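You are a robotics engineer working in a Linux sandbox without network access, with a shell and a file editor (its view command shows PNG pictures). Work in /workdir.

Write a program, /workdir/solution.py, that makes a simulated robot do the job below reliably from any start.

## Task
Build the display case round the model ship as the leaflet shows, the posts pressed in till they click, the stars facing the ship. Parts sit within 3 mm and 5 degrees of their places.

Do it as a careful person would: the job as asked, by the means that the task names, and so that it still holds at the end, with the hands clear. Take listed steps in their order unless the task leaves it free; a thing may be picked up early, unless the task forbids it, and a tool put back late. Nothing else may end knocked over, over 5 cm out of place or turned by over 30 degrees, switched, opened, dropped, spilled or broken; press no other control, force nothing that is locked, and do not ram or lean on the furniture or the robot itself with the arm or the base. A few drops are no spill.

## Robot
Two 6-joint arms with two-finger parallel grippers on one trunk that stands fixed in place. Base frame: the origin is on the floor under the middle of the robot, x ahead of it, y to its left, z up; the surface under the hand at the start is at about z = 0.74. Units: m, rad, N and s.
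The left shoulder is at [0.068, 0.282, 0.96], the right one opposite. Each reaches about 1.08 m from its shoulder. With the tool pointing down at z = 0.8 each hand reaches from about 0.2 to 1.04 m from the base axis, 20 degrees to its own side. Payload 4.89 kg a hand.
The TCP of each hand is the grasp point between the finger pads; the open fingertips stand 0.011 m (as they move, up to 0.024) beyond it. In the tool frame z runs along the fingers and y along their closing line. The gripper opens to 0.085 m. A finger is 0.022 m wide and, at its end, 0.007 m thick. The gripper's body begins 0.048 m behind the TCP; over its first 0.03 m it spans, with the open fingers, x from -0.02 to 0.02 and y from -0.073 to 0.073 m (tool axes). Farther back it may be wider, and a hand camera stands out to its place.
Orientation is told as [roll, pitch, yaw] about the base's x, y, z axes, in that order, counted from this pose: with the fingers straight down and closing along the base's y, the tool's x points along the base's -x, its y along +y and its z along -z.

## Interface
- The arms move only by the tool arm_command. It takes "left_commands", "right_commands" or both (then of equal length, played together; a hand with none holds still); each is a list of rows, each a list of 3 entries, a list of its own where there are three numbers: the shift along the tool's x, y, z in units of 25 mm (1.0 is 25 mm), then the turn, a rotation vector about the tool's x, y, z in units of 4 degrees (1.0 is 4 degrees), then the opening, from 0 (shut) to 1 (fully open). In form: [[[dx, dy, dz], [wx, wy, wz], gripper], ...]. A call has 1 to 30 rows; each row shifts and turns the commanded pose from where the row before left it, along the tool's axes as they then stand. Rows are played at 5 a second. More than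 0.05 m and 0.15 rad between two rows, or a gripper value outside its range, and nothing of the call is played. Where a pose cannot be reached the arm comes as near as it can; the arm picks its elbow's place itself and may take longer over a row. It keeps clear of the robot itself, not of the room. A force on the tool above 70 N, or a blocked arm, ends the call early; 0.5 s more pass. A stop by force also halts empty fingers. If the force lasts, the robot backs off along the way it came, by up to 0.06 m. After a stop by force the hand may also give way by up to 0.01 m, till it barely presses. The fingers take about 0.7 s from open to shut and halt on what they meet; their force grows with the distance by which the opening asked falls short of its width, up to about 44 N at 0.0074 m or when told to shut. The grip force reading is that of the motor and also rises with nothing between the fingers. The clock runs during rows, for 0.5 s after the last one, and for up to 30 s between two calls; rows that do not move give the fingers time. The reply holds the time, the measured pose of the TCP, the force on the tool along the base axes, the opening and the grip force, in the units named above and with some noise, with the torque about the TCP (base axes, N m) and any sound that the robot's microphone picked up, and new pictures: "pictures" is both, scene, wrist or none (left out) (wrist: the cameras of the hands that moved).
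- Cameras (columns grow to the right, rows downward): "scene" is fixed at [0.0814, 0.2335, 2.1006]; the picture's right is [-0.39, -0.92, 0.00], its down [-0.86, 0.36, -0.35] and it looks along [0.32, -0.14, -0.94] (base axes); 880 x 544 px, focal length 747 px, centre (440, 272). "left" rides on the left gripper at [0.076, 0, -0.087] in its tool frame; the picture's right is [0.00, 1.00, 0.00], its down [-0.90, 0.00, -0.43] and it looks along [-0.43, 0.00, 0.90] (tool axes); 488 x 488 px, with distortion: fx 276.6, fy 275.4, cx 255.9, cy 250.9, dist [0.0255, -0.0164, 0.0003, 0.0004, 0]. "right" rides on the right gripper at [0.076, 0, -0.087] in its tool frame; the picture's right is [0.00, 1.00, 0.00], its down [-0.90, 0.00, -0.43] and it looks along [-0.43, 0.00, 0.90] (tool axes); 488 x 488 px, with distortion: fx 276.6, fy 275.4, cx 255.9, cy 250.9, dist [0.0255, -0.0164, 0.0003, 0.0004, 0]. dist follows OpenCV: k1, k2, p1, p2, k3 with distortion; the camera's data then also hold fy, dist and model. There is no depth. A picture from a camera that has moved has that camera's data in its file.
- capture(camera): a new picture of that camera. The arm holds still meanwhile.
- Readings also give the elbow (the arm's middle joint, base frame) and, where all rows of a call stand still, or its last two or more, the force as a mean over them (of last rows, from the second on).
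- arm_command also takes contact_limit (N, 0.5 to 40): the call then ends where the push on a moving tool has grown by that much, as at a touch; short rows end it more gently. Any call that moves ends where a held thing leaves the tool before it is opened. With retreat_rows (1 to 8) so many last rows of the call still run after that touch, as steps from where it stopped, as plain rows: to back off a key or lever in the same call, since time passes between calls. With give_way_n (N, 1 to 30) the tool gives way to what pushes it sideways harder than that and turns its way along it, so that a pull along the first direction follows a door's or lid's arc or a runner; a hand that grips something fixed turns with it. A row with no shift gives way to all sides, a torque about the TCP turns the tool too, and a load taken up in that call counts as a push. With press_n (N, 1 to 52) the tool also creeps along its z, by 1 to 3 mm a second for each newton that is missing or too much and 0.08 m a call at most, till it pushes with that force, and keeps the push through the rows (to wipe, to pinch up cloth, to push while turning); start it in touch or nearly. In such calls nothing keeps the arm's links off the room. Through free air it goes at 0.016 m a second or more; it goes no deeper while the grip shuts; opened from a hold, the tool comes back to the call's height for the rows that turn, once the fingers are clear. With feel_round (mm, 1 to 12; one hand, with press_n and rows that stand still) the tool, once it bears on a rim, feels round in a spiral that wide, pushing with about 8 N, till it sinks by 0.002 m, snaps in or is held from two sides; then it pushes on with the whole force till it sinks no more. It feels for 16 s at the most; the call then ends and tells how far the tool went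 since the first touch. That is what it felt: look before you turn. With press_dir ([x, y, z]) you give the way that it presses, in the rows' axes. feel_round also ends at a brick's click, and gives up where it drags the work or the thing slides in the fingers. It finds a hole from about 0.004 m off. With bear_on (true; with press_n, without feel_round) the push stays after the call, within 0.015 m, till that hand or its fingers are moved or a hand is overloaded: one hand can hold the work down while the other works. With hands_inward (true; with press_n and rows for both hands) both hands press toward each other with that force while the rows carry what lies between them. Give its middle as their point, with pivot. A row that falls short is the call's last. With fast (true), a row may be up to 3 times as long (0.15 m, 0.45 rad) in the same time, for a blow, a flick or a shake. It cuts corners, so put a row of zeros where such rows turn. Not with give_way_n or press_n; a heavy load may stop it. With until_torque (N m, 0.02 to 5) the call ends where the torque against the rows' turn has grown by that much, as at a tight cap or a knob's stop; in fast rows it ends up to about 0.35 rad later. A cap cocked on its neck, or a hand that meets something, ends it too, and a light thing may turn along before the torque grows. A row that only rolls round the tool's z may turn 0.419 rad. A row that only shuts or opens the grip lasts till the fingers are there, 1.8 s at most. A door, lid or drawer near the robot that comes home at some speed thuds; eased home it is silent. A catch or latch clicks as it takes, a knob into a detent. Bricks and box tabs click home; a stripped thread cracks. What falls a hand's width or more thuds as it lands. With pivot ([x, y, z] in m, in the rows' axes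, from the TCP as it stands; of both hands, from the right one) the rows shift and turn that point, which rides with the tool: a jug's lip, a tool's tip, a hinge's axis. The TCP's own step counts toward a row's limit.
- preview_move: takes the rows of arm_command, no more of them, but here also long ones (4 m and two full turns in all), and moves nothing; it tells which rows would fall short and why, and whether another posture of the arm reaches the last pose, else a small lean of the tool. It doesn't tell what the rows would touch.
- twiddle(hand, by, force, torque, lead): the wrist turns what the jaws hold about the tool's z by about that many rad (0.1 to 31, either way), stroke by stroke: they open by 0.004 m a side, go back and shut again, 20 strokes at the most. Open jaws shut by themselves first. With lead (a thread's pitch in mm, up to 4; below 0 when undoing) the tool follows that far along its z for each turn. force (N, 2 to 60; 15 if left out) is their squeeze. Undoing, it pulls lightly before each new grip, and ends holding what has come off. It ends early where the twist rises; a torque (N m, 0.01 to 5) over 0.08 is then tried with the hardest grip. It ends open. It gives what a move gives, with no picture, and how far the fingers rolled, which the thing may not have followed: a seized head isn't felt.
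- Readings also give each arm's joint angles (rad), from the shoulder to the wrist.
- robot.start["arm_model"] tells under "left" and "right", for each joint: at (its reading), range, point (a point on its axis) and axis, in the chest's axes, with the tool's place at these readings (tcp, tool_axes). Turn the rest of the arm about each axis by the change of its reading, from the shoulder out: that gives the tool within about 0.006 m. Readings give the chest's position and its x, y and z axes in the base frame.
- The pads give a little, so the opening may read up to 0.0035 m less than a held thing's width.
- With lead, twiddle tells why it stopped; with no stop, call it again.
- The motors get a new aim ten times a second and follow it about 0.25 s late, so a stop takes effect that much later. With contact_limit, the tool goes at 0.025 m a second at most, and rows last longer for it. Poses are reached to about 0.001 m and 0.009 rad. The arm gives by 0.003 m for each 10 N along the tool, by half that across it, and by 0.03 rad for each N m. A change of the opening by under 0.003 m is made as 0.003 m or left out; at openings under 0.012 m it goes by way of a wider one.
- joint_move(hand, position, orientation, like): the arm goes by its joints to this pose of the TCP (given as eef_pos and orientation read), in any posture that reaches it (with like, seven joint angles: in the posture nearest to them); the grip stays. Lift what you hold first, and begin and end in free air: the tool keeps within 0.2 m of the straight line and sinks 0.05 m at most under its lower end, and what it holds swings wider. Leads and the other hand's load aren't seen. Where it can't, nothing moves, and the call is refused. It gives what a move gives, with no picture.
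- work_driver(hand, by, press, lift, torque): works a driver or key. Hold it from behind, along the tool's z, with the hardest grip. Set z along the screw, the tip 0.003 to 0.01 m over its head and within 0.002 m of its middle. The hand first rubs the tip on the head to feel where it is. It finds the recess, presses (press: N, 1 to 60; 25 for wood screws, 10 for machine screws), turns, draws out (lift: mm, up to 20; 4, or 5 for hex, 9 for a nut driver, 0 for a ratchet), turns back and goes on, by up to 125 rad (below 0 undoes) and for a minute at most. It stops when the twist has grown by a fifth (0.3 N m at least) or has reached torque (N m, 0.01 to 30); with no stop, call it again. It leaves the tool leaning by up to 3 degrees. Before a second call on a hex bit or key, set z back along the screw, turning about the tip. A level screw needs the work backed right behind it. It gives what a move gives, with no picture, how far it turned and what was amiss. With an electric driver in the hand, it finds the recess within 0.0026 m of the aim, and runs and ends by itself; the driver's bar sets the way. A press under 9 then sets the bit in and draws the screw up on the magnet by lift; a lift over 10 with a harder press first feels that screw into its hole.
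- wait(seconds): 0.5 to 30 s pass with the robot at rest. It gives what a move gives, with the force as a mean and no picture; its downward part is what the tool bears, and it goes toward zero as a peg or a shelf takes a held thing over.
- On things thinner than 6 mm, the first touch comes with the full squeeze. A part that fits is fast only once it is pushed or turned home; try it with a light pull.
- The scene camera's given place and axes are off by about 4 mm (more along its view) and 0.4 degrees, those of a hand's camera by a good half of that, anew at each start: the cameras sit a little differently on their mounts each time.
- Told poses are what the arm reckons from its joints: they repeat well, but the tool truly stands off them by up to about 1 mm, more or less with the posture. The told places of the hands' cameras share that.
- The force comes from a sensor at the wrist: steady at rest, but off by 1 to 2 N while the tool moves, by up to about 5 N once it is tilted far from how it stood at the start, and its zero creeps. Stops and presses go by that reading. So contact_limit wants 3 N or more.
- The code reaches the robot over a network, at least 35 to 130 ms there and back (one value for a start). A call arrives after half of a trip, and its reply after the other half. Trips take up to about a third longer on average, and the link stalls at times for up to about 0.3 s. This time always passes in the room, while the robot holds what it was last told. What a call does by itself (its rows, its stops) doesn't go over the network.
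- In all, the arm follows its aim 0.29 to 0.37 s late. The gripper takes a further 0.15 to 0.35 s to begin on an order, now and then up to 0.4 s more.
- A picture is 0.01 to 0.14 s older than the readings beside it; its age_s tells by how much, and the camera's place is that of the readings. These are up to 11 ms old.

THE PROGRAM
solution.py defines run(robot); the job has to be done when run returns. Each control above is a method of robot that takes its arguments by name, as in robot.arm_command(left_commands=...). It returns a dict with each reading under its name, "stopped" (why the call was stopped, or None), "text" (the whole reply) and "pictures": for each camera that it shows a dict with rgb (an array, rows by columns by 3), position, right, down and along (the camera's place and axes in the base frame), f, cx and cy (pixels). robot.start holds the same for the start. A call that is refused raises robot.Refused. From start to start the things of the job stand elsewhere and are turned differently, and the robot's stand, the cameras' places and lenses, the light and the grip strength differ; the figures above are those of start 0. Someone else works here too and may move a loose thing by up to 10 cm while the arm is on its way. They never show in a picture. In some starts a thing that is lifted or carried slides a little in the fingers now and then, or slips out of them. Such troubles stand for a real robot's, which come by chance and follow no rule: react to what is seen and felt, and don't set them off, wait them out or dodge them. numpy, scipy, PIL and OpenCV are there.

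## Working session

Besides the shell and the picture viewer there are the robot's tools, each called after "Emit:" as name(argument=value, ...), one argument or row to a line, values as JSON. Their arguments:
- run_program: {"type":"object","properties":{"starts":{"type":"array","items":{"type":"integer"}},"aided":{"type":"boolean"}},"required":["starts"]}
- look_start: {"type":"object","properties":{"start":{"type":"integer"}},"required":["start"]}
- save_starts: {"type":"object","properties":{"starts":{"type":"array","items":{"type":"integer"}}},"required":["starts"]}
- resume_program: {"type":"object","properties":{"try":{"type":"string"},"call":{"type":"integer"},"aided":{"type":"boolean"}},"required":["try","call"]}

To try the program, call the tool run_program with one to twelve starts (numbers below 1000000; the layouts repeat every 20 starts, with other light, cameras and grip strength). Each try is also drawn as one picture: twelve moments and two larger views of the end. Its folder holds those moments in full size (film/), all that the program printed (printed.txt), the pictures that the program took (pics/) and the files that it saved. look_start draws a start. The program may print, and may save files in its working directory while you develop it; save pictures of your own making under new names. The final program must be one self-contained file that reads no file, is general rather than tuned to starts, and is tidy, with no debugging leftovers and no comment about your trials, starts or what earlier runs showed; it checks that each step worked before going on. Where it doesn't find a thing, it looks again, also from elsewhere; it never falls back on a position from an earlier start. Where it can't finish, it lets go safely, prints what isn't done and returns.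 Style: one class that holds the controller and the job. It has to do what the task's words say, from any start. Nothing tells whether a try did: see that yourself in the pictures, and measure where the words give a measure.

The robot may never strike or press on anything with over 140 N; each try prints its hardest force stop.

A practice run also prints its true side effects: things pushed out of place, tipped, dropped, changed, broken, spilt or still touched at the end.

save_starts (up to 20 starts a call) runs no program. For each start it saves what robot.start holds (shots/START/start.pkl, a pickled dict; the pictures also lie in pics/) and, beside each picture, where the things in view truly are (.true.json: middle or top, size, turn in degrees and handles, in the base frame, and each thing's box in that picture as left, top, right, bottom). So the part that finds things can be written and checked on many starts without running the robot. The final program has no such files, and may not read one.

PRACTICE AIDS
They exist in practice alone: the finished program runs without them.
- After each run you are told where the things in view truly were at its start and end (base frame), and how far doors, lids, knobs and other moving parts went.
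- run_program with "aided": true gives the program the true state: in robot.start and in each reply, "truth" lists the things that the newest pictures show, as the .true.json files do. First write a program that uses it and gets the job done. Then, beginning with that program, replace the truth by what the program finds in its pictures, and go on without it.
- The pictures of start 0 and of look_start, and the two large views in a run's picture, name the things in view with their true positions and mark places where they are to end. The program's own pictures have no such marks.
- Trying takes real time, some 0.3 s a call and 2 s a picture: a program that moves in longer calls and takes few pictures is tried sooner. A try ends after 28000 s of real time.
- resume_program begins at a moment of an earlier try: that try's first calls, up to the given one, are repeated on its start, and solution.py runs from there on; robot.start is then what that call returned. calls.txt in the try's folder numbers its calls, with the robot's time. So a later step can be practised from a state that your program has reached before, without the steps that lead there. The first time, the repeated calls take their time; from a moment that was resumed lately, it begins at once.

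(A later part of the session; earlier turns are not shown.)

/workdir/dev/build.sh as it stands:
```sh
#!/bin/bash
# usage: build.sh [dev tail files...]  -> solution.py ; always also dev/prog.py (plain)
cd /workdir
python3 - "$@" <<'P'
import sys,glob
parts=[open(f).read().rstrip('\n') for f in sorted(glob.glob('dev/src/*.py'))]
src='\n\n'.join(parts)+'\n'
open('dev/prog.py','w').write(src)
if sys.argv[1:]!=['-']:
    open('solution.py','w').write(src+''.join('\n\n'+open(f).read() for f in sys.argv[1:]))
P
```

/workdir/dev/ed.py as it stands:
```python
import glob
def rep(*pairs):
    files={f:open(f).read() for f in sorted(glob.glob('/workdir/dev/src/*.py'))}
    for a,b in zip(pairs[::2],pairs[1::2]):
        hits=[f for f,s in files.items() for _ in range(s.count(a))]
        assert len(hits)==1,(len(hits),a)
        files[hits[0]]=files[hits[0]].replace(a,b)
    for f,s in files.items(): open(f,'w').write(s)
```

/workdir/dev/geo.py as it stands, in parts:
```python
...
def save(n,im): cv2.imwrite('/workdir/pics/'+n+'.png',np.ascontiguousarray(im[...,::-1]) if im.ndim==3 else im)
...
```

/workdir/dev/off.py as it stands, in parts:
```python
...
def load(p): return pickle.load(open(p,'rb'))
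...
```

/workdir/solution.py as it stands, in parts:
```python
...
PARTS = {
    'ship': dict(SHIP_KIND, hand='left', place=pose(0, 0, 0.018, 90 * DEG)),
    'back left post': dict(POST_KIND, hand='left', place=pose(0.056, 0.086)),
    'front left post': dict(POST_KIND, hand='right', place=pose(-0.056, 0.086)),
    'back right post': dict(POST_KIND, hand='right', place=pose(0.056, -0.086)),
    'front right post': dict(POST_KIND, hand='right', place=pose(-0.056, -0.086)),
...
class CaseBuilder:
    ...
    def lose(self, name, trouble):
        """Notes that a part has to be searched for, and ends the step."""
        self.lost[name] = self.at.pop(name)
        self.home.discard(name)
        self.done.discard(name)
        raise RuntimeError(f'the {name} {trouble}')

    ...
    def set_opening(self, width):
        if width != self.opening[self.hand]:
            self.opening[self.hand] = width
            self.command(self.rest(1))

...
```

```bash
cd /workdir/dev; cp -r src src_v7b; python3 - <<'E'
from ed import rep
rep('''            self.lose(name, 'could not be reached for something in the way')
        self.grip(name, tool)

    def grip(self, name, tool):
        """Shuts the fingers on a part, with the hand come to a tool pose, and lifts it."""
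        part = PARTS[name]
        self.set_opening(0.0)
''','''            self.lose(name, 'could not be reached for something in the way')
        self.set_opening(0.0)
''')
E
./build.sh; cd ..; awk 'length>120{print FILENAME": "FNR": "length}' solution.py; python3 -m pyflakes solution.py 2>&1 | head; python3 - <<'E'
import ast,re,collections
src=open('/workdir/solution.py').read()
t=ast.parse(src)
names=[n.name for n in ast.walk(t) if isinstance(n,(ast.FunctionDef,ast.ClassDef))]
names+=[x.id for n in t.body if isinstance(n,ast.Assign) for tt in n.targets for x in ast.walk(tt) if isinstance(x,ast.Name)]
for n in names:
    c=len(re.findall(r'\b'+n+r'\b',src))
    if c<2: print('unused',n)
print(len(src.splitlines()))
E
grep -n "#" solution.py | grep -iv "^.*# -----" | cut -c1-170; python3 --version; grep -v "   tip\|   rub" runs/062_start21/log.txt | cut -c1-220 | head -32
```

```text
python3.13: No module named pyflakes
unused __init__
1377
22:DOWN = np.diag([-1.0, 1.0, -1.0, 1.0])  # the tool with its fingers down and its camera toward the robot
26:TABLE = 0.74  # rough height; the hands measure it
27:HALF_WIDTH = 0.6  # the table stands in a corner: the arms stay within its width
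30:GIVE = 0.53 * MM  # how far the arm's aim sinks under the tool for each newton of push
214:FORECOURT = pose(-0.21, 0.02, -0.009, 90 * DEG)  # the table in front of the board
215:ROUND_THE_RACKS = [[], [(-0.2, 0.39, 0)], [(0, 0.45, 0), (-0.2, 0.39, 0)]]  # low ways to the forecourt
236:# Coloured spots (colour, weight, place in mm) that a thing is first searched by; the best score is 1.
242:PLANET = np.array([[-1.5, -45, 60]]) * MM  # on the starry side of the starry panel
261:# What is known of each kind of part:
262:#   body: half the size of the box that it is searched by when it has fallen, in mm
263:#   turns: the turns that leave it the same
264:#   rests: poses in which it can lie on the table and be taken up again
265:#   holds, width, opening: the ways to grip it, its width there, the opening to come with
266:#   looks: where it is looked at from, as shifts of the grip along the tool's axes
267:#   loose, slide: how far it may be off where it waits, and in the fingers (mm and degrees, as for fit)
268:#   play: how far it can slide down before it leaves the fingers
269:#   depth, slack: how deep it goes into its place, and how far over that it may stop and still have gone in
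270:#   top, gap: a point on its top for the fingertips to push on, and their opening for that
271:#   forces: the pushes, in N, that are tried in turn to get it home
304:# The parts in the leaflet's order, with the hand that takes each and its place on the plinth.
322:ELBOW_ROOM = 0.21  # how far the working arm stays from the parked hand
324:OVERHEAD = TABLE + 0.21  # a height of the tool that clears all things on the board
327:CLOSE_STATIONS = [(0, 0, -100), (0, 0, -35), (0, 0, 35), (0, 0, 100)]  # x, y and yaw of the tool about a place
328:# A fit begins with random trials at these scales and ends with least squares on edges within these widths (pixels).
339:        self.level = dict.fromkeys(HANDS, 0.0)  # added to each arm's told height, so that both agree at the plinth
344:        self.hand = 'left'  # the hand at work; the other one is parked
345:        self.held = None  # name of the part in that hand
346:        self.grasp = None  # that part's pose in the tool frame
347:        self.at = {}  # poses of the things found, but for the held one
348:        self.lost = {}  # last poses of the things that have to be searched for
349:        self.sightings = {}  # close views of the parts that were found again
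350:        self.stand = {}  # where each part can be set down, in the board's frame
351:        self.home = set()  # the parts that were heard or felt to go home
352:        self.done = set()  # those that were also seen in their places
353:        self.fumbles = 0  # how often in a row a part could not be taken
354:        self.tries = 0  # how often the held part has been brought to its place
667:        start = self.aim[self.hand] = blend(self.aim[self.hand], self.tool(), 0.5)  # keeps the aim from drifting
822:        features = run[:, :, None] * np.c_[0.05 * run, moment][:, None]  # the same for all pieces of one line
868:        if name in PANELS:  # its foot on the rack, its top on its neighbour
1149:                if (self.tool() - tool(high))[2, 3] < -MM:  # the panel's edge has slid up the pad and leans on it
1208:        if name == 'ship':  # the pads turn it square to them
Python 3.13.15
1263.1 c0 v0 resumed /workdir/runs/052_start21/v142.pkl 0.036055512754639384
1313.0 c20 v10 FOUND front panel q 0.92 4 views, on board [-293.0 114.6 -7.4 0.1 90.1 -0.5] err [0.1 0.4 0.3] yaw 73.5 tilt 90.1/90
1313.0 c20 v10 == fetch front panel
1313.0 c20 v10 STAND UP front panel [-248.0 114.3]
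1354.5 c36 v10 !! the front panel lay where no hand could take it
1354.5 c36 v10 LOST front panel [([0.65, 0.114, 0.75], -88.0, 90)]
1405.4 c57 v20 FOUND front panel q 0.83 4 views, on board [-172.8 113.3 1.0 -123.3 -2.4 -129.0] err [0.2 0.0 1.9] yaw -1.0 tilt 87.4/90
1405.4 c57 v20 == fetch front panel
1422.9 c61 v20 press 4 {'rows': 2} [651.7 84.2 775.6] [-2.4, 1.2, 7.4] False
1429.7 c67 v20 press 4 {'rows': 2} [607.6 84.5 774.2] [-0.4, 0.7, 4.2] False
1433.1 c70 v20 press 4 {'rows': 2} [592.6 84.3 772.7] [-2.0, 0.7, 6.4] False
1436.7 c73 v20 press 4 {'rows': 2} [578.1 84.6 766.4] [-1.4, 1.1, 4.6] False
1444.8 c79 v20 DRAWN front panel 0.02 ['[-126.7 85.0 23.1 2.1]', '[-126.7 85.0 23.1 2.1]', '[-258.9 85.0 23.1 2.1]', '[-260.0 78.7 23.1 0.0]']
1444.8 c79 v20 !! the front panel lay where no hand could take it
1444.8 c79 v20 LOST front panel [([0.525, 0.109, 0.741], -91.0, 90)]
1493.1 c100 v30 FOUND front panel q 0.90 4 views, on board [-297.6 110.8 -7.3 126.7 -1.3 126.4] err [0.5 -0.2 0.4] yaw 36.6 tilt 90.2/90
1493.1 c100 v30 == fetch front panel
1493.1 c100 v30 STAND UP front panel [-252.6 109.8]
1534.1 c115 v30 !! the front panel lay where no hand could take it
1534.1 c115 v30 LOST front panel [([0.627, 0.11, 0.785], -90.0, 0)]
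1585.0 c136 v40 FOUND front panel q 0.80 4 views, on board [-150.5 110.8 -9.4 -0.0 -0.3 -0.1] err [0.4 -0.2 -0.6] yaw -0.1 tilt 0.3/0
1585.0 c136 v40 == fetch front panel
1596.5 c139 v41 locate front panel q 0.73 moved [0.1 0.5 0.0 0.0 -0.0 -0.0] err [0.3 -0.7 -0.6] yaw -0.1 tilt 0.3/0
1611.2 c145 v41 fetched front panel w [2.8] F 28.1 left lean [-0.1 -0.3] yaw -90 hold [-0.0 0.2 76.0] err [-0.1 -0.7 -0.9] yaw 0.1 tilt 0.3/0
1615.6 c147 v42 in hand q 0.61 left lean [0.2 0.0] yaw -90 slid [0.0 -0.0 0.0 -0.0 -0.0 0.0] err [-0.1 -0.3 -0.2] yaw 0.1 tilt 0.2/0
1615.6 c147 v42 plinth q 0.85 moved [0.6 0.3 -0.0 0.0 0.0 -0.0]
1627.5 c151 v42 lowered False [0.4 -0.5 -0.4 0.1 -0.1 0.1] F [-0.2, 1.3, 1.4]
1629.0 c152 v42 press 5  [719.4 -0.2 847.8] [-0.1, 1.0, 3.5] False
1629.0 c152 v42 let go [0.5 -0.9 -0.5 -0.1 -0.1 0.0]
1640.2 c158 v43 plinth q 0.85 moved [0.0 -0.3 0.0 0.0 0.0 0.0]
1640.2 c158 v43 locate front panel q 0.84 moved [-0.2 0.2 -0.2 -0.0 -0.0 0.1] err [-0.1 -0.8 -0.4] yaw 0.2 tilt 0.0/0
1640.2 c158 v43 locate ship q 0.92 moved [0.1 -0.3 -0.5 0.2 0.1 0.0] err [0.5 -0.0 -1.3] yaw 0.1 tilt 0.2/0
```

Emit:
run_program(
  starts=[257,258,259,260,261,262,263,264,265,266,267,268],
  aided=false,
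)

```text
start 257: the program ran to its end; ended at 559 s after 286 calls; force stops 0; side effects: none; picture: runs/063_start257/film.png
truly, at the start (base frame, m): model ship middle [0.595, 0.454, 0.76], turned -175.0 degrees; short clear panel middle [0.553, 0.225, 0.794], turned -90.0 degrees; short clear panel middle [0.603, 0.225, 0.794], turned -90.0 degrees; long clear panel middle [0.653, 0.225, 0.794], turned -90.0 degrees; starry panel middle [0.703, 0.225, 0.794], turned -90.0 degrees; clear cover middle [0.678, -0.25, 0.772], turned -90.0 degrees; corner post middle [0.528, -0.165, 0.808], turned -90.0 degrees; corner post middle [0.528, -0.225, 0.808], turned -90.0 degrees; corner post middle [0.528, -0.285, 0.808], turned -90.0 degrees; corner post middle [0.528, -0.345, 0.808], turned -90.0 degrees; black plinth middle [0.623, 0.0, 0.774], turned -90.0 degrees; project board middle [0.628, 0.0, 0.756], turned -90.0 degrees; leaflet middle [0.883, 0.0, 0.873], turned -90.0 degrees
truly, at the end (base frame, m): model ship middle [0.625, -0.007, 0.806], turned -92.0 degrees; short clear panel middle [0.625, 0.087, 0.818], turned 0.0 degrees; short clear panel middle [0.625, -0.085, 0.818], turned 0.0 degrees; long clear panel middle [0.569, 0.001, 0.818], turned -90.0 degrees; starry panel middle [0.681, 0.001, 0.818], turned -90.0 degrees; clear cover middle [0.625, 0.001, 0.877], turned -90.0 degrees; corner post middle [0.681, 0.087, 0.817], turned -90.0 degrees; corner post middle [0.569, 0.087, 0.817], turned -90.0 degrees; corner post middle [0.681, -0.085, 0.817], turned -90.0 degrees; corner post middle [0.569, -0.085, 0.817], turned -90.0 degrees
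The display case is built.

start 258: the program ran to its end; ended at 515 s after 268 calls; force stops 0; side effects: none; picture: runs/063_start258/film.png
truly, at the start (base frame, m): model ship middle [0.736, 0.381, 0.764], turned -20.0 degrees; short clear panel middle [0.703, 0.225, 0.794], turned -90.0 degrees; short clear panel middle [0.753, 0.225, 0.794], turned -90.0 degrees; long clear panel middle [0.803, 0.225, 0.794], turned -90.0 degrees; starry panel middle [0.853, 0.225, 0.794], turned -90.0 degrees; clear cover middle [0.828, -0.25, 0.772], turned -90.0 degrees; corner post middle [0.678, -0.165, 0.808], turned -90.0 degrees; corner post middle [0.678, -0.225, 0.808], turned -90.0 degrees; corner post middle [0.678, -0.285, 0.808], turned -90.0 degrees; corner post middle [0.678, -0.345, 0.808], turned -90.0 degrees; black plinth middle [0.773, 0.0, 0.774], turned -90.0 degrees; project board middle [0.778, 0.0, 0.756], turned -90.0 degrees
truly, at the end (base frame, m): model ship middle [0.774, -0.008, 0.806], turned -90.0 degrees; short clear panel middle [0.774, 0.086, 0.818], turned 0.0 degrees; short clear panel middle [0.774, -0.085, 0.818], turned 0.0 degrees; long clear panel middle [0.718, 0.0, 0.818], turned -90.0 degrees; starry panel middle [0.83, 0.0, 0.818], turned -90.0 degrees; clear cover middle [0.774, 0.0, 0.877], turned -90.0 degrees; corner post middle [0.83, 0.086, 0.817], turned -90.0 degrees; corner post middle [0.718, 0.086, 0.817], turned -90.0 degrees; corner post middle [0.83, -0.086, 0.817], turned -90.0 degrees; corner post middle [0.718, -0.086, 0.817], turned -90.0 degrees
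The display case is built.

start 259: the program ran to its end; ended at 643 s after 319 calls; force stops 0; side effects: none; picture: runs/063_start259/film.png
truly, at the start (base frame, m): model ship middle [0.694, 0.433, 0.763], turned -48.0 degrees; short clear panel middle [0.553, 0.225, 0.794], turned -90.0 degrees; short clear panel middle [0.603, 0.225, 0.794], turned -90.0 degrees; long clear panel middle [0.653, 0.225, 0.794], turned -90.0 degrees; starry panel middle [0.703, 0.225, 0.794], turned -90.0 degrees; clear cover middle [0.678, -0.25, 0.772], turned -90.0 degrees; corner post middle [0.528, -0.165, 0.808], turned -90.0 degrees; corner post middle [0.528, -0.225, 0.808], turned -90.0 degrees; corner post middle [0.528, -0.285, 0.808], turned -90.0 degrees; corner post middle [0.528, -0.345, 0.808], turned -90.0 degrees; black plinth middle [0.623, 0.0, 0.774], turned -90.0 degrees; project board middle [0.628, 0.0, 0.756], turned -90.0 degrees; leaflet middle [0.883, 0.0, 0.873], turned -90.0 degrees
truly, at the end (base frame, m): model ship middle [0.622, -0.009, 0.806], turned -89.0 degrees; short clear panel middle [0.621, 0.085, 0.818], turned 1.0 degrees; short clear panel middle [0.623, -0.086, 0.818], turned 1.0 degrees; long clear panel middle [0.566, -0.001, 0.818], turned -90.0 degrees; starry panel middle [0.679, 0.0, 0.818], turned -89.0 degrees; clear cover middle [0.622, -0.001, 0.877], turned -90.0 degrees; corner post middle [0.677, 0.086, 0.817], turned -89.0 degrees; corner post middle [0.565, 0.085, 0.817], turned -90.0 degrees; corner post middle [0.679, -0.086, 0.817], turned -89.0 degrees; corner post middle [0.567, -0.087, 0.817], turned -89.0 degrees
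538 s: the cover slipped out of the fingers
The display case is built.

start 260: the program ran to its end; ended at 554 s after 292 calls; force stops 0; side effects: none; picture: runs/063_start260/film.png
truly, at the start (base frame, m): model ship middle [0.506, 0.368, 0.764], turned -177.0 degrees; short clear panel middle [0.553, 0.225, 0.794], turned -90.0 degrees; short clear panel middle [0.603, 0.225, 0.794], turned -90.0 degrees; long clear panel middle [0.653, 0.225, 0.794], turned -90.0 degrees; starry panel middle [0.703, 0.225, 0.794], turned -90.0 degrees; clear cover middle [0.678, -0.25, 0.772], turned -90.0 degrees; corner post middle [0.528, -0.165, 0.808], turned -90.0 degrees; corner post middle [0.528, -0.225, 0.808], turned -90.0 degrees; corner post middle [0.528, -0.285, 0.808], turned -90.0 degrees; corner post middle [0.528, -0.345, 0.808], turned -90.0 degrees; black plinth middle [0.623, 0.0, 0.774], turned -90.0 degrees; project board middle [0.628, 0.0, 0.756], turned -90.0 degrees; leaflet middle [0.883, 0.0, 0.873], turned -90.0 degrees
truly, at the end (base frame, m): model ship middle [0.624, -0.008, 0.806], turned -90.0 degrees; short clear panel middle [0.623, 0.086, 0.818], turned 0.0 degrees; short clear panel middle [0.625, -0.086, 0.818], turned 0.0 degrees; long clear panel middle [0.568, 0.0, 0.818], turned -90.0 degrees; starry panel middle [0.68, 0.0, 0.818], turned -90.0 degrees; clear cover middle [0.624, 0.0, 0.877], turned -90.0 degrees; corner post middle [0.679, 0.086, 0.817], turned -90.0 degrees; corner post middle [0.567, 0.086, 0.817], turned -90.0 degrees; corner post middle [0.68, -0.086, 0.817], turned -90.0 degrees; corner post middle [0.568, -0.086, 0.817], turned -90.0 degrees
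The display case is built.

start 261: the program ran to its end; ended at 580 s after 280 calls; force stops 0; side effects: none; picture: runs/063_start261/film.png
truly, at the start (base frame, m): model ship middle [0.663, 0.347, 0.764], turned 82.0 degrees; short clear panel middle [0.703, 0.225, 0.794], turned -90.0 degrees; short clear panel middle [0.753, 0.225, 0.794], turned -90.0 degrees; long clear panel middle [0.803, 0.225, 0.794], turned -90.0 degrees; starry panel middle [0.853, 0.225, 0.794], turned -90.0 degrees; clear cover middle [0.828, -0.25, 0.772], turned -90.0 degrees; corner post middle [0.678, -0.165, 0.808], turned -90.0 degrees; corner post middle [0.678, -0.225, 0.808], turned -90.0 degrees; corner post middle [0.678, -0.285, 0.808], turned -90.0 degrees; corner post middle [0.678, -0.345, 0.808], turned -90.0 degrees; black plinth middle [0.773, 0.0, 0.774], turned -90.0 degrees; project board middle [0.778, 0.0, 0.756], turned -90.0 degrees
truly, at the end (base frame, m): model ship middle [0.773, -0.008, 0.806], turned -90.0 degrees; short clear panel middle [0.774, -0.086, 0.818], turned 0.0 degrees; short clear panel middle [0.773, 0.085, 0.818], turned 0.0 degrees; long clear panel middle [0.717, -0.001, 0.818], turned -90.0 degrees; starry panel middle [0.829, 0.0, 0.818], turned -90.0 degrees; clear cover middle [0.773, 0.0, 0.877], turned -90.0 degrees; corner post middle [0.829, 0.086, 0.817], turned -90.0 degrees; corner post middle [0.717, 0.085, 0.817], turned -90.0 degrees; corner post middle [0.83, -0.086, 0.817], turned -90.0 degrees; corner post middle [0.718, -0.087, 0.817], turned -89.0 degrees
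554 s: the cover did not go in
The display case is built.

start 262: the program ran to its end; ended at 1300 s after 591 calls; force stops 0; side effects: none; picture: runs/063_start262/film.png
truly, at the start (base frame, m): model ship middle [0.513, 0.022, 0.755], turned 159.0 degrees; short clear panel middle [0.653, 0.225, 0.794], turned -90.0 degrees; short clear panel middle [0.703, 0.225, 0.794], turned -90.0 degrees; long clear panel middle [0.753, 0.225, 0.794], turned -90.0 degrees; starry panel middle [0.803, 0.225, 0.794], turned -90.0 degrees; clear cover middle [0.778, -0.25, 0.772], turned -90.0 degrees; corner post middle [0.628, -0.165, 0.808], turned -90.0 degrees; corner post middle [0.628, -0.225, 0.808], turned -90.0 degrees; corner post middle [0.628, -0.285, 0.808], turned -90.0 degrees; corner post middle [0.628, -0.345, 0.808], turned -90.0 degrees; black plinth middle [0.723, 0.0, 0.774], turned -90.0 degrees; project board middle [0.728, 0.0, 0.756], turned -90.0 degrees
truly, at the end (base frame, m): model ship middle [0.723, -0.047, 0.806], turned 177.0 degrees; short clear panel middle [0.644, -0.043, 0.818], turned -93.0 degrees; short clear panel middle [0.816, -0.05, 0.818], turned 87.0 degrees; long clear panel middle [0.733, 0.009, 0.818], turned -3.0 degrees; starry panel middle [0.728, -0.103, 0.818], turned 177.0 degrees; clear cover middle [0.731, -0.047, 0.877], turned 177.0 degrees; corner post middle [0.647, 0.013, 0.817], turned -3.0 degrees; corner post middle [0.642, -0.099, 0.817], turned -3.0 degrees; corner post middle [0.819, 0.005, 0.817], turned -3.0 degrees; corner post middle [0.814, -0.107, 0.817], turned -3.0 degrees
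347 s: the starry panel is not where it was
430 s: the plinth is not where it was
592 s: the plinth is nowhere to be seen
817 s: the starry panel was set down for a new grip
924 s: the ship is not where it was
1006 s: the ship was set down for a new grip
The display case is built.

start 263: the program ran to its end; ended at 530 s after 272 calls; force stops 0; side effects: none; picture: runs/063_start263/film.png
truly, at the start (base frame, m): model ship middle [0.631, 0.439, 0.761], turned 156.0 degrees; short clear panel middle [0.553, 0.225, 0.794], turned -90.0 degrees; short clear panel middle [0.603, 0.225, 0.794], turned -90.0 degrees; long clear panel middle [0.653, 0.225, 0.794], turned -90.0 degrees; starry panel middle [0.703, 0.225, 0.794], turned -90.0 degrees; clear cover middle [0.678, -0.25, 0.772], turned -90.0 degrees; corner post middle [0.528, -0.165, 0.808], turned -90.0 degrees; corner post middle [0.528, -0.225, 0.808], turned -90.0 degrees; corner post middle [0.528, -0.285, 0.808], turned -90.0 degrees; corner post middle [0.528, -0.345, 0.808], turned -90.0 degrees; black plinth middle [0.623, 0.0, 0.774], turned -90.0 degrees; project board middle [0.628, 0.0, 0.756], turned -90.0 degrees; leaflet middle [0.883, 0.0, 0.873], turned -90.0 degrees
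truly, at the end (base frame, m): model ship middle [0.623, -0.007, 0.806], turned -91.0 degrees; short clear panel middle [0.622, -0.085, 0.818], turned 0.0 degrees; short clear panel middle [0.624, 0.087, 0.818], turned 0.0 degrees; long clear panel middle [0.567, 0.001, 0.818], turned -90.0 degrees; starry panel middle [0.679, 0.0, 0.818], turned -90.0 degrees; clear cover middle [0.623, 0.001, 0.877], turned -90.0 degrees; corner post middle [0.679, 0.087, 0.817], turned -90.0 degrees; corner post middle [0.567, 0.087, 0.817], turned -90.0 degrees; corner post middle [0.679, -0.085, 0.817], turned -90.0 degrees; corner post middle [0.567, -0.085, 0.817], turned -90.0 degrees
The display case is built.

start 264: the program ran to its end; ended at 644 s after 318 calls; force stops 0; side effects: none; picture: runs/063_start264/film.png
truly, at the start (base frame, m): model ship middle [0.824, 0.42, 0.764], turned 102.0 degrees; short clear panel middle [0.653, 0.225, 0.794], turned -90.0 degrees; short clear panel middle [0.703, 0.225, 0.794], turned -90.0 degrees; long clear panel middle [0.753, 0.225, 0.794], turned -90.0 degrees; starry panel middle [0.803, 0.225, 0.794], turned -90.0 degrees; clear cover middle [0.778, -0.25, 0.772], turned -90.0 degrees; corner post middle [0.628, -0.165, 0.808], turned -90.0 degrees; corner post middle [0.628, -0.225, 0.808], turned -90.0 degrees; corner post middle [0.628, -0.285, 0.808], turned -90.0 degrees; corner post middle [0.628, -0.345, 0.808], turned -90.0 degrees; black plinth middle [0.723, 0.0, 0.774], turned -90.0 degrees; project board middle [0.728, 0.0, 0.756], turned -90.0 degrees
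truly, at the end (base frame, m): model ship middle [0.724, -0.007, 0.806], turned -90.0 degrees; short clear panel middle [0.725, 0.088, 0.818], turned 0.0 degrees; short clear panel middle [0.724, -0.085, 0.818], turned 0.0 degrees; long clear panel middle [0.668, 0.002, 0.818], turned -90.0 degrees; starry panel middle [0.78, 0.001, 0.818], turned -90.0 degrees; clear cover middle [0.724, 0.001, 0.877], turned -90.0 degrees; corner post middle [0.781, 0.087, 0.817], turned -90.0 degrees; corner post middle [0.668, 0.088, 0.817], turned -91.0 degrees; corner post middle [0.78, -0.085, 0.817], turned -90.0 degrees; corner post middle [0.668, -0.084, 0.817], turned -90.0 degrees
100 s: the ship slipped out of the fingers
The display case is built.

start 265: the program ran to its end; ended at 557 s after 284 calls; force stops 0; side effects: none; picture: runs/063_start265/film.png
truly, at the start (base frame, m): model ship middle [0.896, 0.464, 0.755], turned 56.0 degrees; short clear panel middle [0.653, 0.225, 0.794], turned -90.0 degrees; short clear panel middle [0.703, 0.225, 0.794], turned -90.0 degrees; long clear panel middle [0.753, 0.225, 0.794], turned -90.0 degrees; starry panel middle [0.803, 0.225, 0.794], turned -90.0 degrees; clear cover middle [0.778, -0.25, 0.772], turned -90.0 degrees; corner post middle [0.628, -0.165, 0.808], turned -90.0 degrees; corner post middle [0.628, -0.225, 0.808], turned -90.0 degrees; corner post middle [0.628, -0.285, 0.808], turned -90.0 degrees; corner post middle [0.628, -0.345, 0.808], turned -90.0 degrees; black plinth middle [0.723, 0.0, 0.774], turned -90.0 degrees; project board middle [0.728, 0.0, 0.756], turned -90.0 degrees
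truly, at the end (base frame, m): model ship middle [0.722, -0.006, 0.806], turned -90.0 degrees; short clear panel middle [0.722, -0.084, 0.818], turned 0.0 degrees; short clear panel middle [0.721, 0.088, 0.818], turned 0.0 degrees; long clear panel middle [0.666, 0.002, 0.818], turned -90.0 degrees; starry panel middle [0.778, 0.002, 0.818], turned -90.0 degrees; clear cover middle [0.722, 0.002, 0.877], turned -90.0 degrees; corner post middle [0.778, 0.088, 0.817], turned -90.0 degrees; corner post middle [0.666, 0.087, 0.817], turned -90.0 degrees; corner post middle [0.779, -0.084, 0.817], turned -90.0 degrees; corner post middle [0.667, -0.085, 0.817], turned -89.0 degrees
The display case is built.

start 266: the program ran to its end; ended at 694 s after 355 calls; force stops 0; side effects: none; picture: runs/063_start266/film.png
truly, at the start (base frame, m): model ship middle [0.628, 0.311, 0.764], turned 152.0 degrees; short clear panel middle [0.703, 0.225, 0.794], turned -90.0 degrees; short clear panel middle [0.753, 0.225, 0.794], turned -90.0 degrees; long clear panel middle [0.803, 0.225, 0.794], turned -90.0 degrees; starry panel middle [0.853, 0.225, 0.794], turned -90.0 degrees; clear cover middle [0.828, -0.25, 0.772], turned -90.0 degrees; corner post middle [0.678, -0.165, 0.808], turned -90.0 degrees; corner post middle [0.678, -0.225, 0.808], turned -90.0 degrees; corner post middle [0.678, -0.285, 0.808], turned -90.0 degrees; corner post middle [0.678, -0.345, 0.808], turned -90.0 degrees; black plinth middle [0.773, 0.0, 0.774], turned -90.0 degrees; project board middle [0.778, 0.0, 0.756], turned -90.0 degrees
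truly, at the end (base frame, m): model ship middle [0.773, -0.008, 0.806], turned -90.0 degrees; short clear panel middle [0.772, 0.086, 0.818], turned 0.0 degrees; short clear panel middle [0.772, -0.086, 0.818], turned 0.0 degrees; long clear panel middle [0.717, 0.0, 0.818], turned -90.0 degrees; starry panel middle [0.829, 0.0, 0.818], turned -90.0 degrees; clear cover middle [0.773, 0.001, 0.877], turned -90.0 degrees; corner post middle [0.829, 0.086, 0.817], turned -89.0 degrees; corner post middle [0.717, 0.086, 0.817], turned -90.0 degrees; corner post middle [0.828, -0.086, 0.817], turned -90.0 degrees; corner post middle [0.716, -0.086, 0.817], turned -90.0 degrees
94 s: the ship slipped out of the fingers
442 s: the right panel slipped out of the fingers
The display case is built.

start 267: the program ran to its end; ended at 537 s after 265 calls; force stops 0; side effects: none; picture: runs/063_start267/film.png
truly, at the start (base frame, m): model ship middle [0.622, 0.092, 0.764], turned -134.0 degrees; short clear panel middle [0.703, 0.225, 0.794], turned -90.0 degrees; short clear panel middle [0.753, 0.225, 0.794], turned -90.0 degrees; long clear panel middle [0.803, 0.225, 0.794], turned -90.0 degrees; starry panel middle [0.853, 0.225, 0.794], turned -90.0 degrees; clear cover middle [0.828, -0.25, 0.772], turned -90.0 degrees; corner post middle [0.678, -0.165, 0.808], turned -90.0 degrees; corner post middle [0.678, -0.225, 0.808], turned -90.0 degrees; corner post middle [0.678, -0.285, 0.808], turned -90.0 degrees; corner post middle [0.678, -0.345, 0.808], turned -90.0 degrees; black plinth middle [0.773, 0.0, 0.774], turned -90.0 degrees; project board middle [0.778, 0.0, 0.756], turned -90.0 degrees
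truly, at the end (base frame, m): model ship middle [0.774, -0.008, 0.806], turned -90.0 degrees; short clear panel middle [0.775, 0.087, 0.818], turned -1.0 degrees; short clear panel middle [0.774, -0.085, 0.818], turned 0.0 degrees; long clear panel middle [0.718, 0.0, 0.818], turned -90.0 degrees; starry panel middle [0.83, 0.0, 0.818], turned -90.0 degrees; clear cover middle [0.774, 0.0, 0.877], turned -90.0 degrees; corner post middle [0.83, 0.086, 0.817], turned -91.0 degrees; corner post middle [0.718, 0.087, 0.817], turned -90.0 degrees; corner post middle [0.829, -0.086, 0.817], turned -90.0 degrees; corner post middle [0.717, -0.085, 0.817], turned -90.0 degrees
The display case is built.

start 268: the program ran to its end; ended at 644 s after 320 calls; force stops 0; side effects: none; picture: runs/063_start268/film.png
truly, at the start (base frame, m): model ship middle [0.683, 0.43, 0.764], turned 69.0 degrees; short clear panel middle [0.603, 0.225, 0.794], turned -90.0 degrees; short clear panel middle [0.653, 0.225, 0.794], turned -90.0 degrees; long clear panel middle [0.703, 0.225, 0.794], turned -90.0 degrees; starry panel middle [0.753, 0.225, 0.794], turned -90.0 degrees; clear cover middle [0.728, -0.25, 0.772], turned -90.0 degrees; corner post middle [0.578, -0.165, 0.808], turned -90.0 degrees; corner post middle [0.578, -0.225, 0.808], turned -90.0 degrees; corner post middle [0.578, -0.285, 0.808], turned -90.0 degrees; corner post middle [0.578, -0.345, 0.808], turned -90.0 degrees; black plinth middle [0.673, 0.0, 0.774], turned -90.0 degrees; project board middle [0.678, 0.0, 0.756], turned -90.0 degrees; leaflet middle [0.933, 0.0, 0.873], turned -90.0 degrees
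truly, at the end (base frame, m): model ship middle [0.673, -0.009, 0.806], turned -90.0 degrees; short clear panel middle [0.674, 0.085, 0.818], turned -1.0 degrees; short clear panel middle [0.674, -0.087, 0.818], turned -1.0 degrees; long clear panel middle [0.618, 0.0, 0.818], turned -91.0 degrees; starry panel middle [0.73, -0.001, 0.818], turned -90.0 degrees; clear cover middle [0.674, 0.0, 0.877], turned -90.0 degrees; corner post middle [0.73, 0.085, 0.817], turned -90.0 degrees; corner post middle [0.618, 0.086, 0.817], turned -91.0 degrees; corner post middle [0.729, -0.087, 0.817], turned -91.0 degrees; corner post middle [0.617, -0.086, 0.817], turned -91.0 degrees
241 s: the back right post slipped out of the fingers
The display case is built.
```

```bash
cd /workdir; cp solution.py dev/solution_v7_tested.py; ls runs/063_start262 runs/063_start262/film; cat runs/063_start262/printed.txt; ls runs/063_start262/pics | head -150 | tr '\n' ' '; sed -n 165,230p runs/063_start262/calls.txt | cut -c1-260
```

```text
runs/063_start262:
calls.txt
film
film.png
pics
printed.txt
solution.py

runs/063_start262/film:
00_0s.png
01_44s.png
02_83s.png
03_144s.png
04_224s.png
05_313s.png
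06_483s.png
07_619s.png
08_768s.png
09_950s.png
10_1109s.png
11_1300s.png
347 s: the starry panel is not where it was
430 s: the plinth is not where it was
592 s: the plinth is nowhere to be seen
817 s: the starry panel was set down for a new grip
924 s: the ship is not where it was
1006 s: the ship was set down for a new grip
The display case is built.
000_left.json 000_left.png 000_right.json 000_right.png 000_scene.json 000_scene.png 004_scene.json 004_scene.png 005_left.json 005_left.png 006_right.json 006_right.png 009_right.json 009_right.png 014_right.json 014_right.png 017_right.json 017_right.png 020_right.json 020_right.png 022_right.json 022_right.png 027_left.json 027_left.png 032_left.json 032_left.png 035_left.json 035_left.png 038_left.json 038_left.png 040_left.json 040_left.png 043_left.json 043_left.png 046_left.json 046_left.png 050_left.json 050_left.png 052_left.json 052_left.png 065_left.json 065_left.png 076_left.json 076_left.png 080_left.json 080_left.png 092_left.json 092_left.png 107_left.json 107_left.png 112_right.json 112_right.png 120_right.json 120_right.png 136_right.json 136_right.png 140_right.json 140_right.png 148_right.json 148_right.png 160_right.json 160_right.png 164_right.json 164_right.png 172_right.json 172_right.png 185_right.json 185_right.png 190_left.json 190_left.png 201_left.json 201_left.png 214_left.json 214_left.png 219_left.json 219_left.png 221_left.json 221_left.png 223_left.json 223_left.png 225_left.json 225_left.png 228_left.json 228_left.png 230_left.json 230_left.png 232_left.json 232_left.png 235_left.json 235_left.png 237_left.json 237_left.png 239_left.json 239_left.png 244_left.json 244_left.png 251_left.json 251_left.png 253_left.json 253_left.png 256_left.json 256_left.png 258_left.json 258_left.png 260_left.json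 260_left.png 262_left.json 262_left.png 264_left.json 264_left.png 265_scene.json 265_scene.png 267_left.json 267_left.png 269_left.json 269_left.png 271_left.json 271_left.png 273_left.json 273_left.png 275_left.json 275_left.png 278_left.json 278_left.png 280_left.json 280_left.png 282_left.json 282_left.png 284_left.json 284_left.png 286_left.json 286_left.png 288_left.json 288_left.png 291_left.json 291_left.png 293_left.json 293_left.png 295_left.json 295_left.png 297_left.json 297_left.png 299_left.json 299_left.png 301_left.json 301_left.png 303_left.json 303_left.png 306_left.json 306_left.png 165 319.4 s arm_command
166 320.6 s arm_command
167 322.8 s arm_command
168 324.0 s arm_command
169 325.1 s arm_command
170 331.9 s arm_command
171 333.8 s arm_command
172 335.4 s arm_command
173 336.5 s arm_command
174 337.8 s arm_command
175 339.6 s arm_command
176 343.8 s arm_command
177 345.5 s arm_command
178 346.6 s arm_command
179 349.1 s arm_command
180 350.8 s joint_move
181 355.0 s arm_command
182 356.1 s arm_command
183 358.1 s arm_command
184 359.2 s arm_command
185 361.4 s arm_command
186 362.6 s arm_command
187 364.8 s arm_command
188 365.9 s arm_command
189 369.5 s arm_command
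190 370.6 s arm_command
191 376.2 s arm_command
192 377.4 s arm_command
193 385.7 s arm_command
194 386.8 s arm_command
195 390.2 s arm_command
196 391.3 s arm_command
197 394.9 s arm_command
198 396.1 s arm_command
199 399.5 s arm_command
200 400.6 s arm_command
201 408.9 s arm_command
202 415.7 s arm_command
203 416.8 s arm_command
204 417.9 s arm_command
205 420.0 s arm_command
206 421.2 s arm_command
207 423.7 s arm_command
208 425.1 s arm_command
209 426.6 s arm_command
210 428.8 s arm_command
211 429.9 s arm_command
212 434.6 s arm_command
213 435.7 s arm_command
214 437.7 s arm_command
215 438.8 s arm_command
216 441.0 s arm_command
217 442.2 s arm_command
218 444.4 s arm_command
219 445.5 s arm_command
220 449.2 s arm_command
221 450.3 s arm_command
222 456.0 s arm_command
223 457.1 s arm_command
224 457.2 s capture
225 461.3 s arm_command
226 462.4 s arm_command
227 464.4 s arm_command
228 465.6 s arm_command
229 467.8 s arm_command
230 468.9 s arm_command
```

View /workdir/runs/063_start262/film.png

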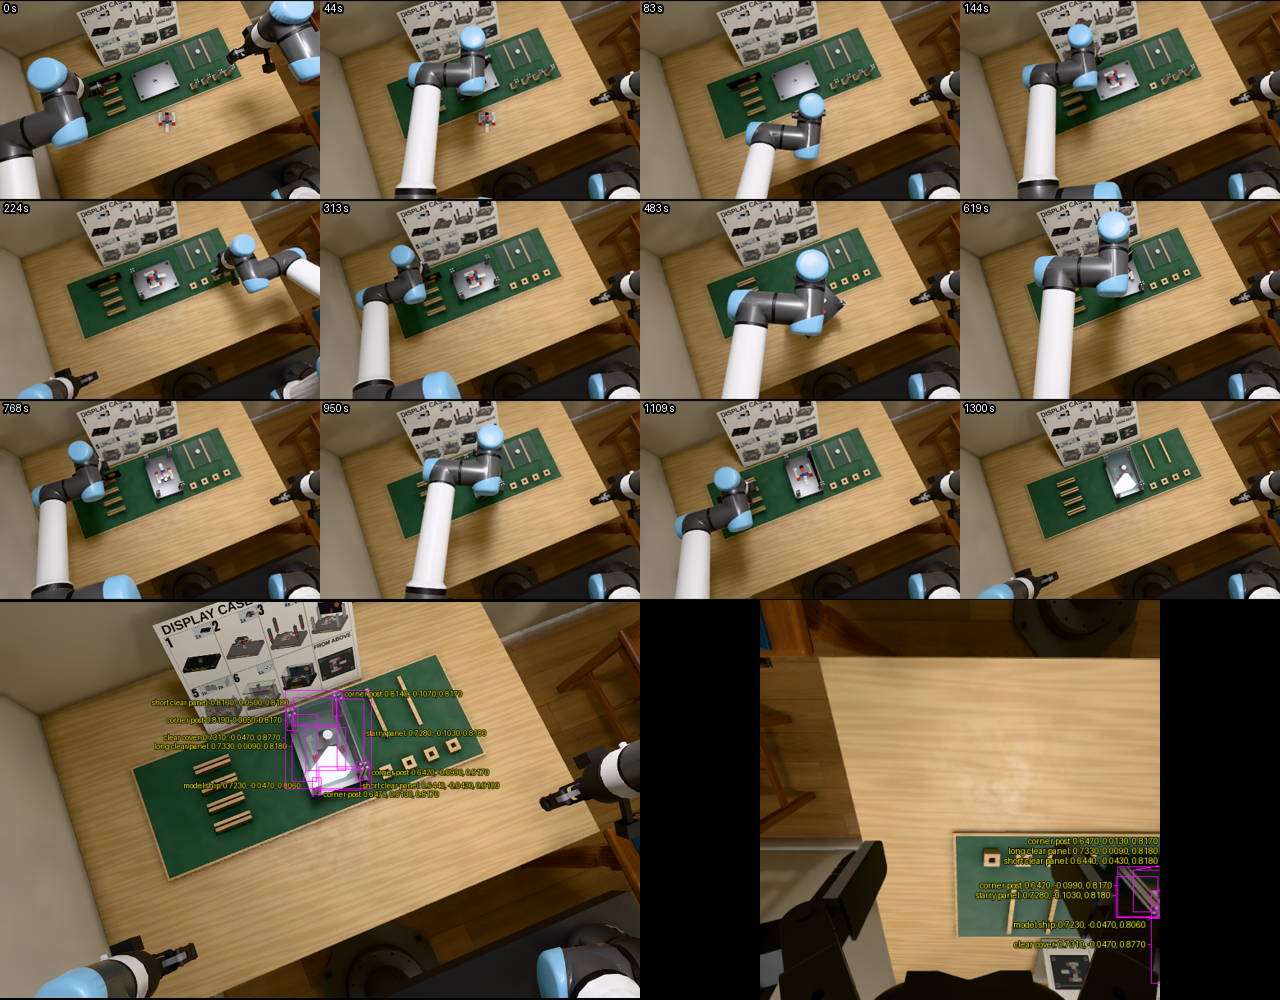

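```bash
cd /workdir; python3 - <<'E'
from PIL import Image, ImageDraw
import json
d='runs/063_start262/pics/'
names=['185_right','190_left','201_left','214_left','219_left','221_left','223_left','225_left','228_left','230_left','232_left','235_left','237_left','239_left','244_left','251_left']
W=Image.new('RGB',(4*400,4*400))
for i,n in enumerate(names):
    im=Image.open(d+n+'.png').convert('RGB').resize((400,400)); ImageDraw.Draw(im).text((5,5),n,fill='yellow'); W.paste(im,(400*(i%4),400*(i//4)))
    j=json.load(open(d+n+'.json')); print(n,{k:j[k] for k in j if k in('position','t','time')})
W.save('/tmp/m.png')
E
sed -n 140,170p runs/063_start262/calls.txt
```

```text
185_right {'position': [0.646, -0.0012, 1.0179]}
190_left {'position': [0.848, 0.2995, 0.9712]}
201_left {'position': [0.7783, 0.0747, 1.0661]}
214_left {'position': [0.6472, -0.0005, 1.0202]}
219_left {'position': [0.6829, -0.0002, 1.0341]}
221_left {'position': [0.6536, 0.0993, 1.0344]}
223_left {'position': [0.5839, -0.0006, 1.0357]}
225_left {'position': [0.6536, -0.1009, 1.0355]}
228_left {'position': [0.7236, -0.0712, 1.0354]}
230_left {'position': [0.7245, 0.0699, 1.036]}
232_left {'position': [0.7875, 0.076, 1.0013]}
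235_left {'position': [0.7127, 0.0451, 1.0012]}
237_left {'position': [0.7125, -0.0418, 1.0014]}
239_left {'position': [0.7879, -0.0727, 1.0014]}
244_left {'position': [0.8332, 0.0764, 0.9933]}
251_left {'position': [0.7811, 0.075, 1.0676]}
140 269.8 s arm_command
141 272.3 s arm_command
142 274.5 s arm_command
143 276.1 s arm_command
144 277.6 s arm_command
145 279.2 s arm_command
146 280.7 s arm_command
147 281.9 s arm_command
148 283.2 s arm_command
149 284.9 s arm_command
150 286.9 s arm_command
151 288.7 s arm_command
152 289.8 s arm_command
153 295.3 s arm_command
154 297.4 s arm_command
155 302.4 s arm_command
156 303.6 s arm_command
157 305.4 s arm_command
158 306.4 s arm_command
159 307.5 s arm_command
160 308.6 s arm_command
161 309.8 s arm_command
162 312.5 s arm_command
163 314.1 s arm_command
164 315.6 s arm_command
165 319.4 s arm_command
166 320.6 s arm_command
167 322.8 s arm_command
168 324.0 s arm_command
169 325.1 s arm_command
170 331.9 s arm_command
```

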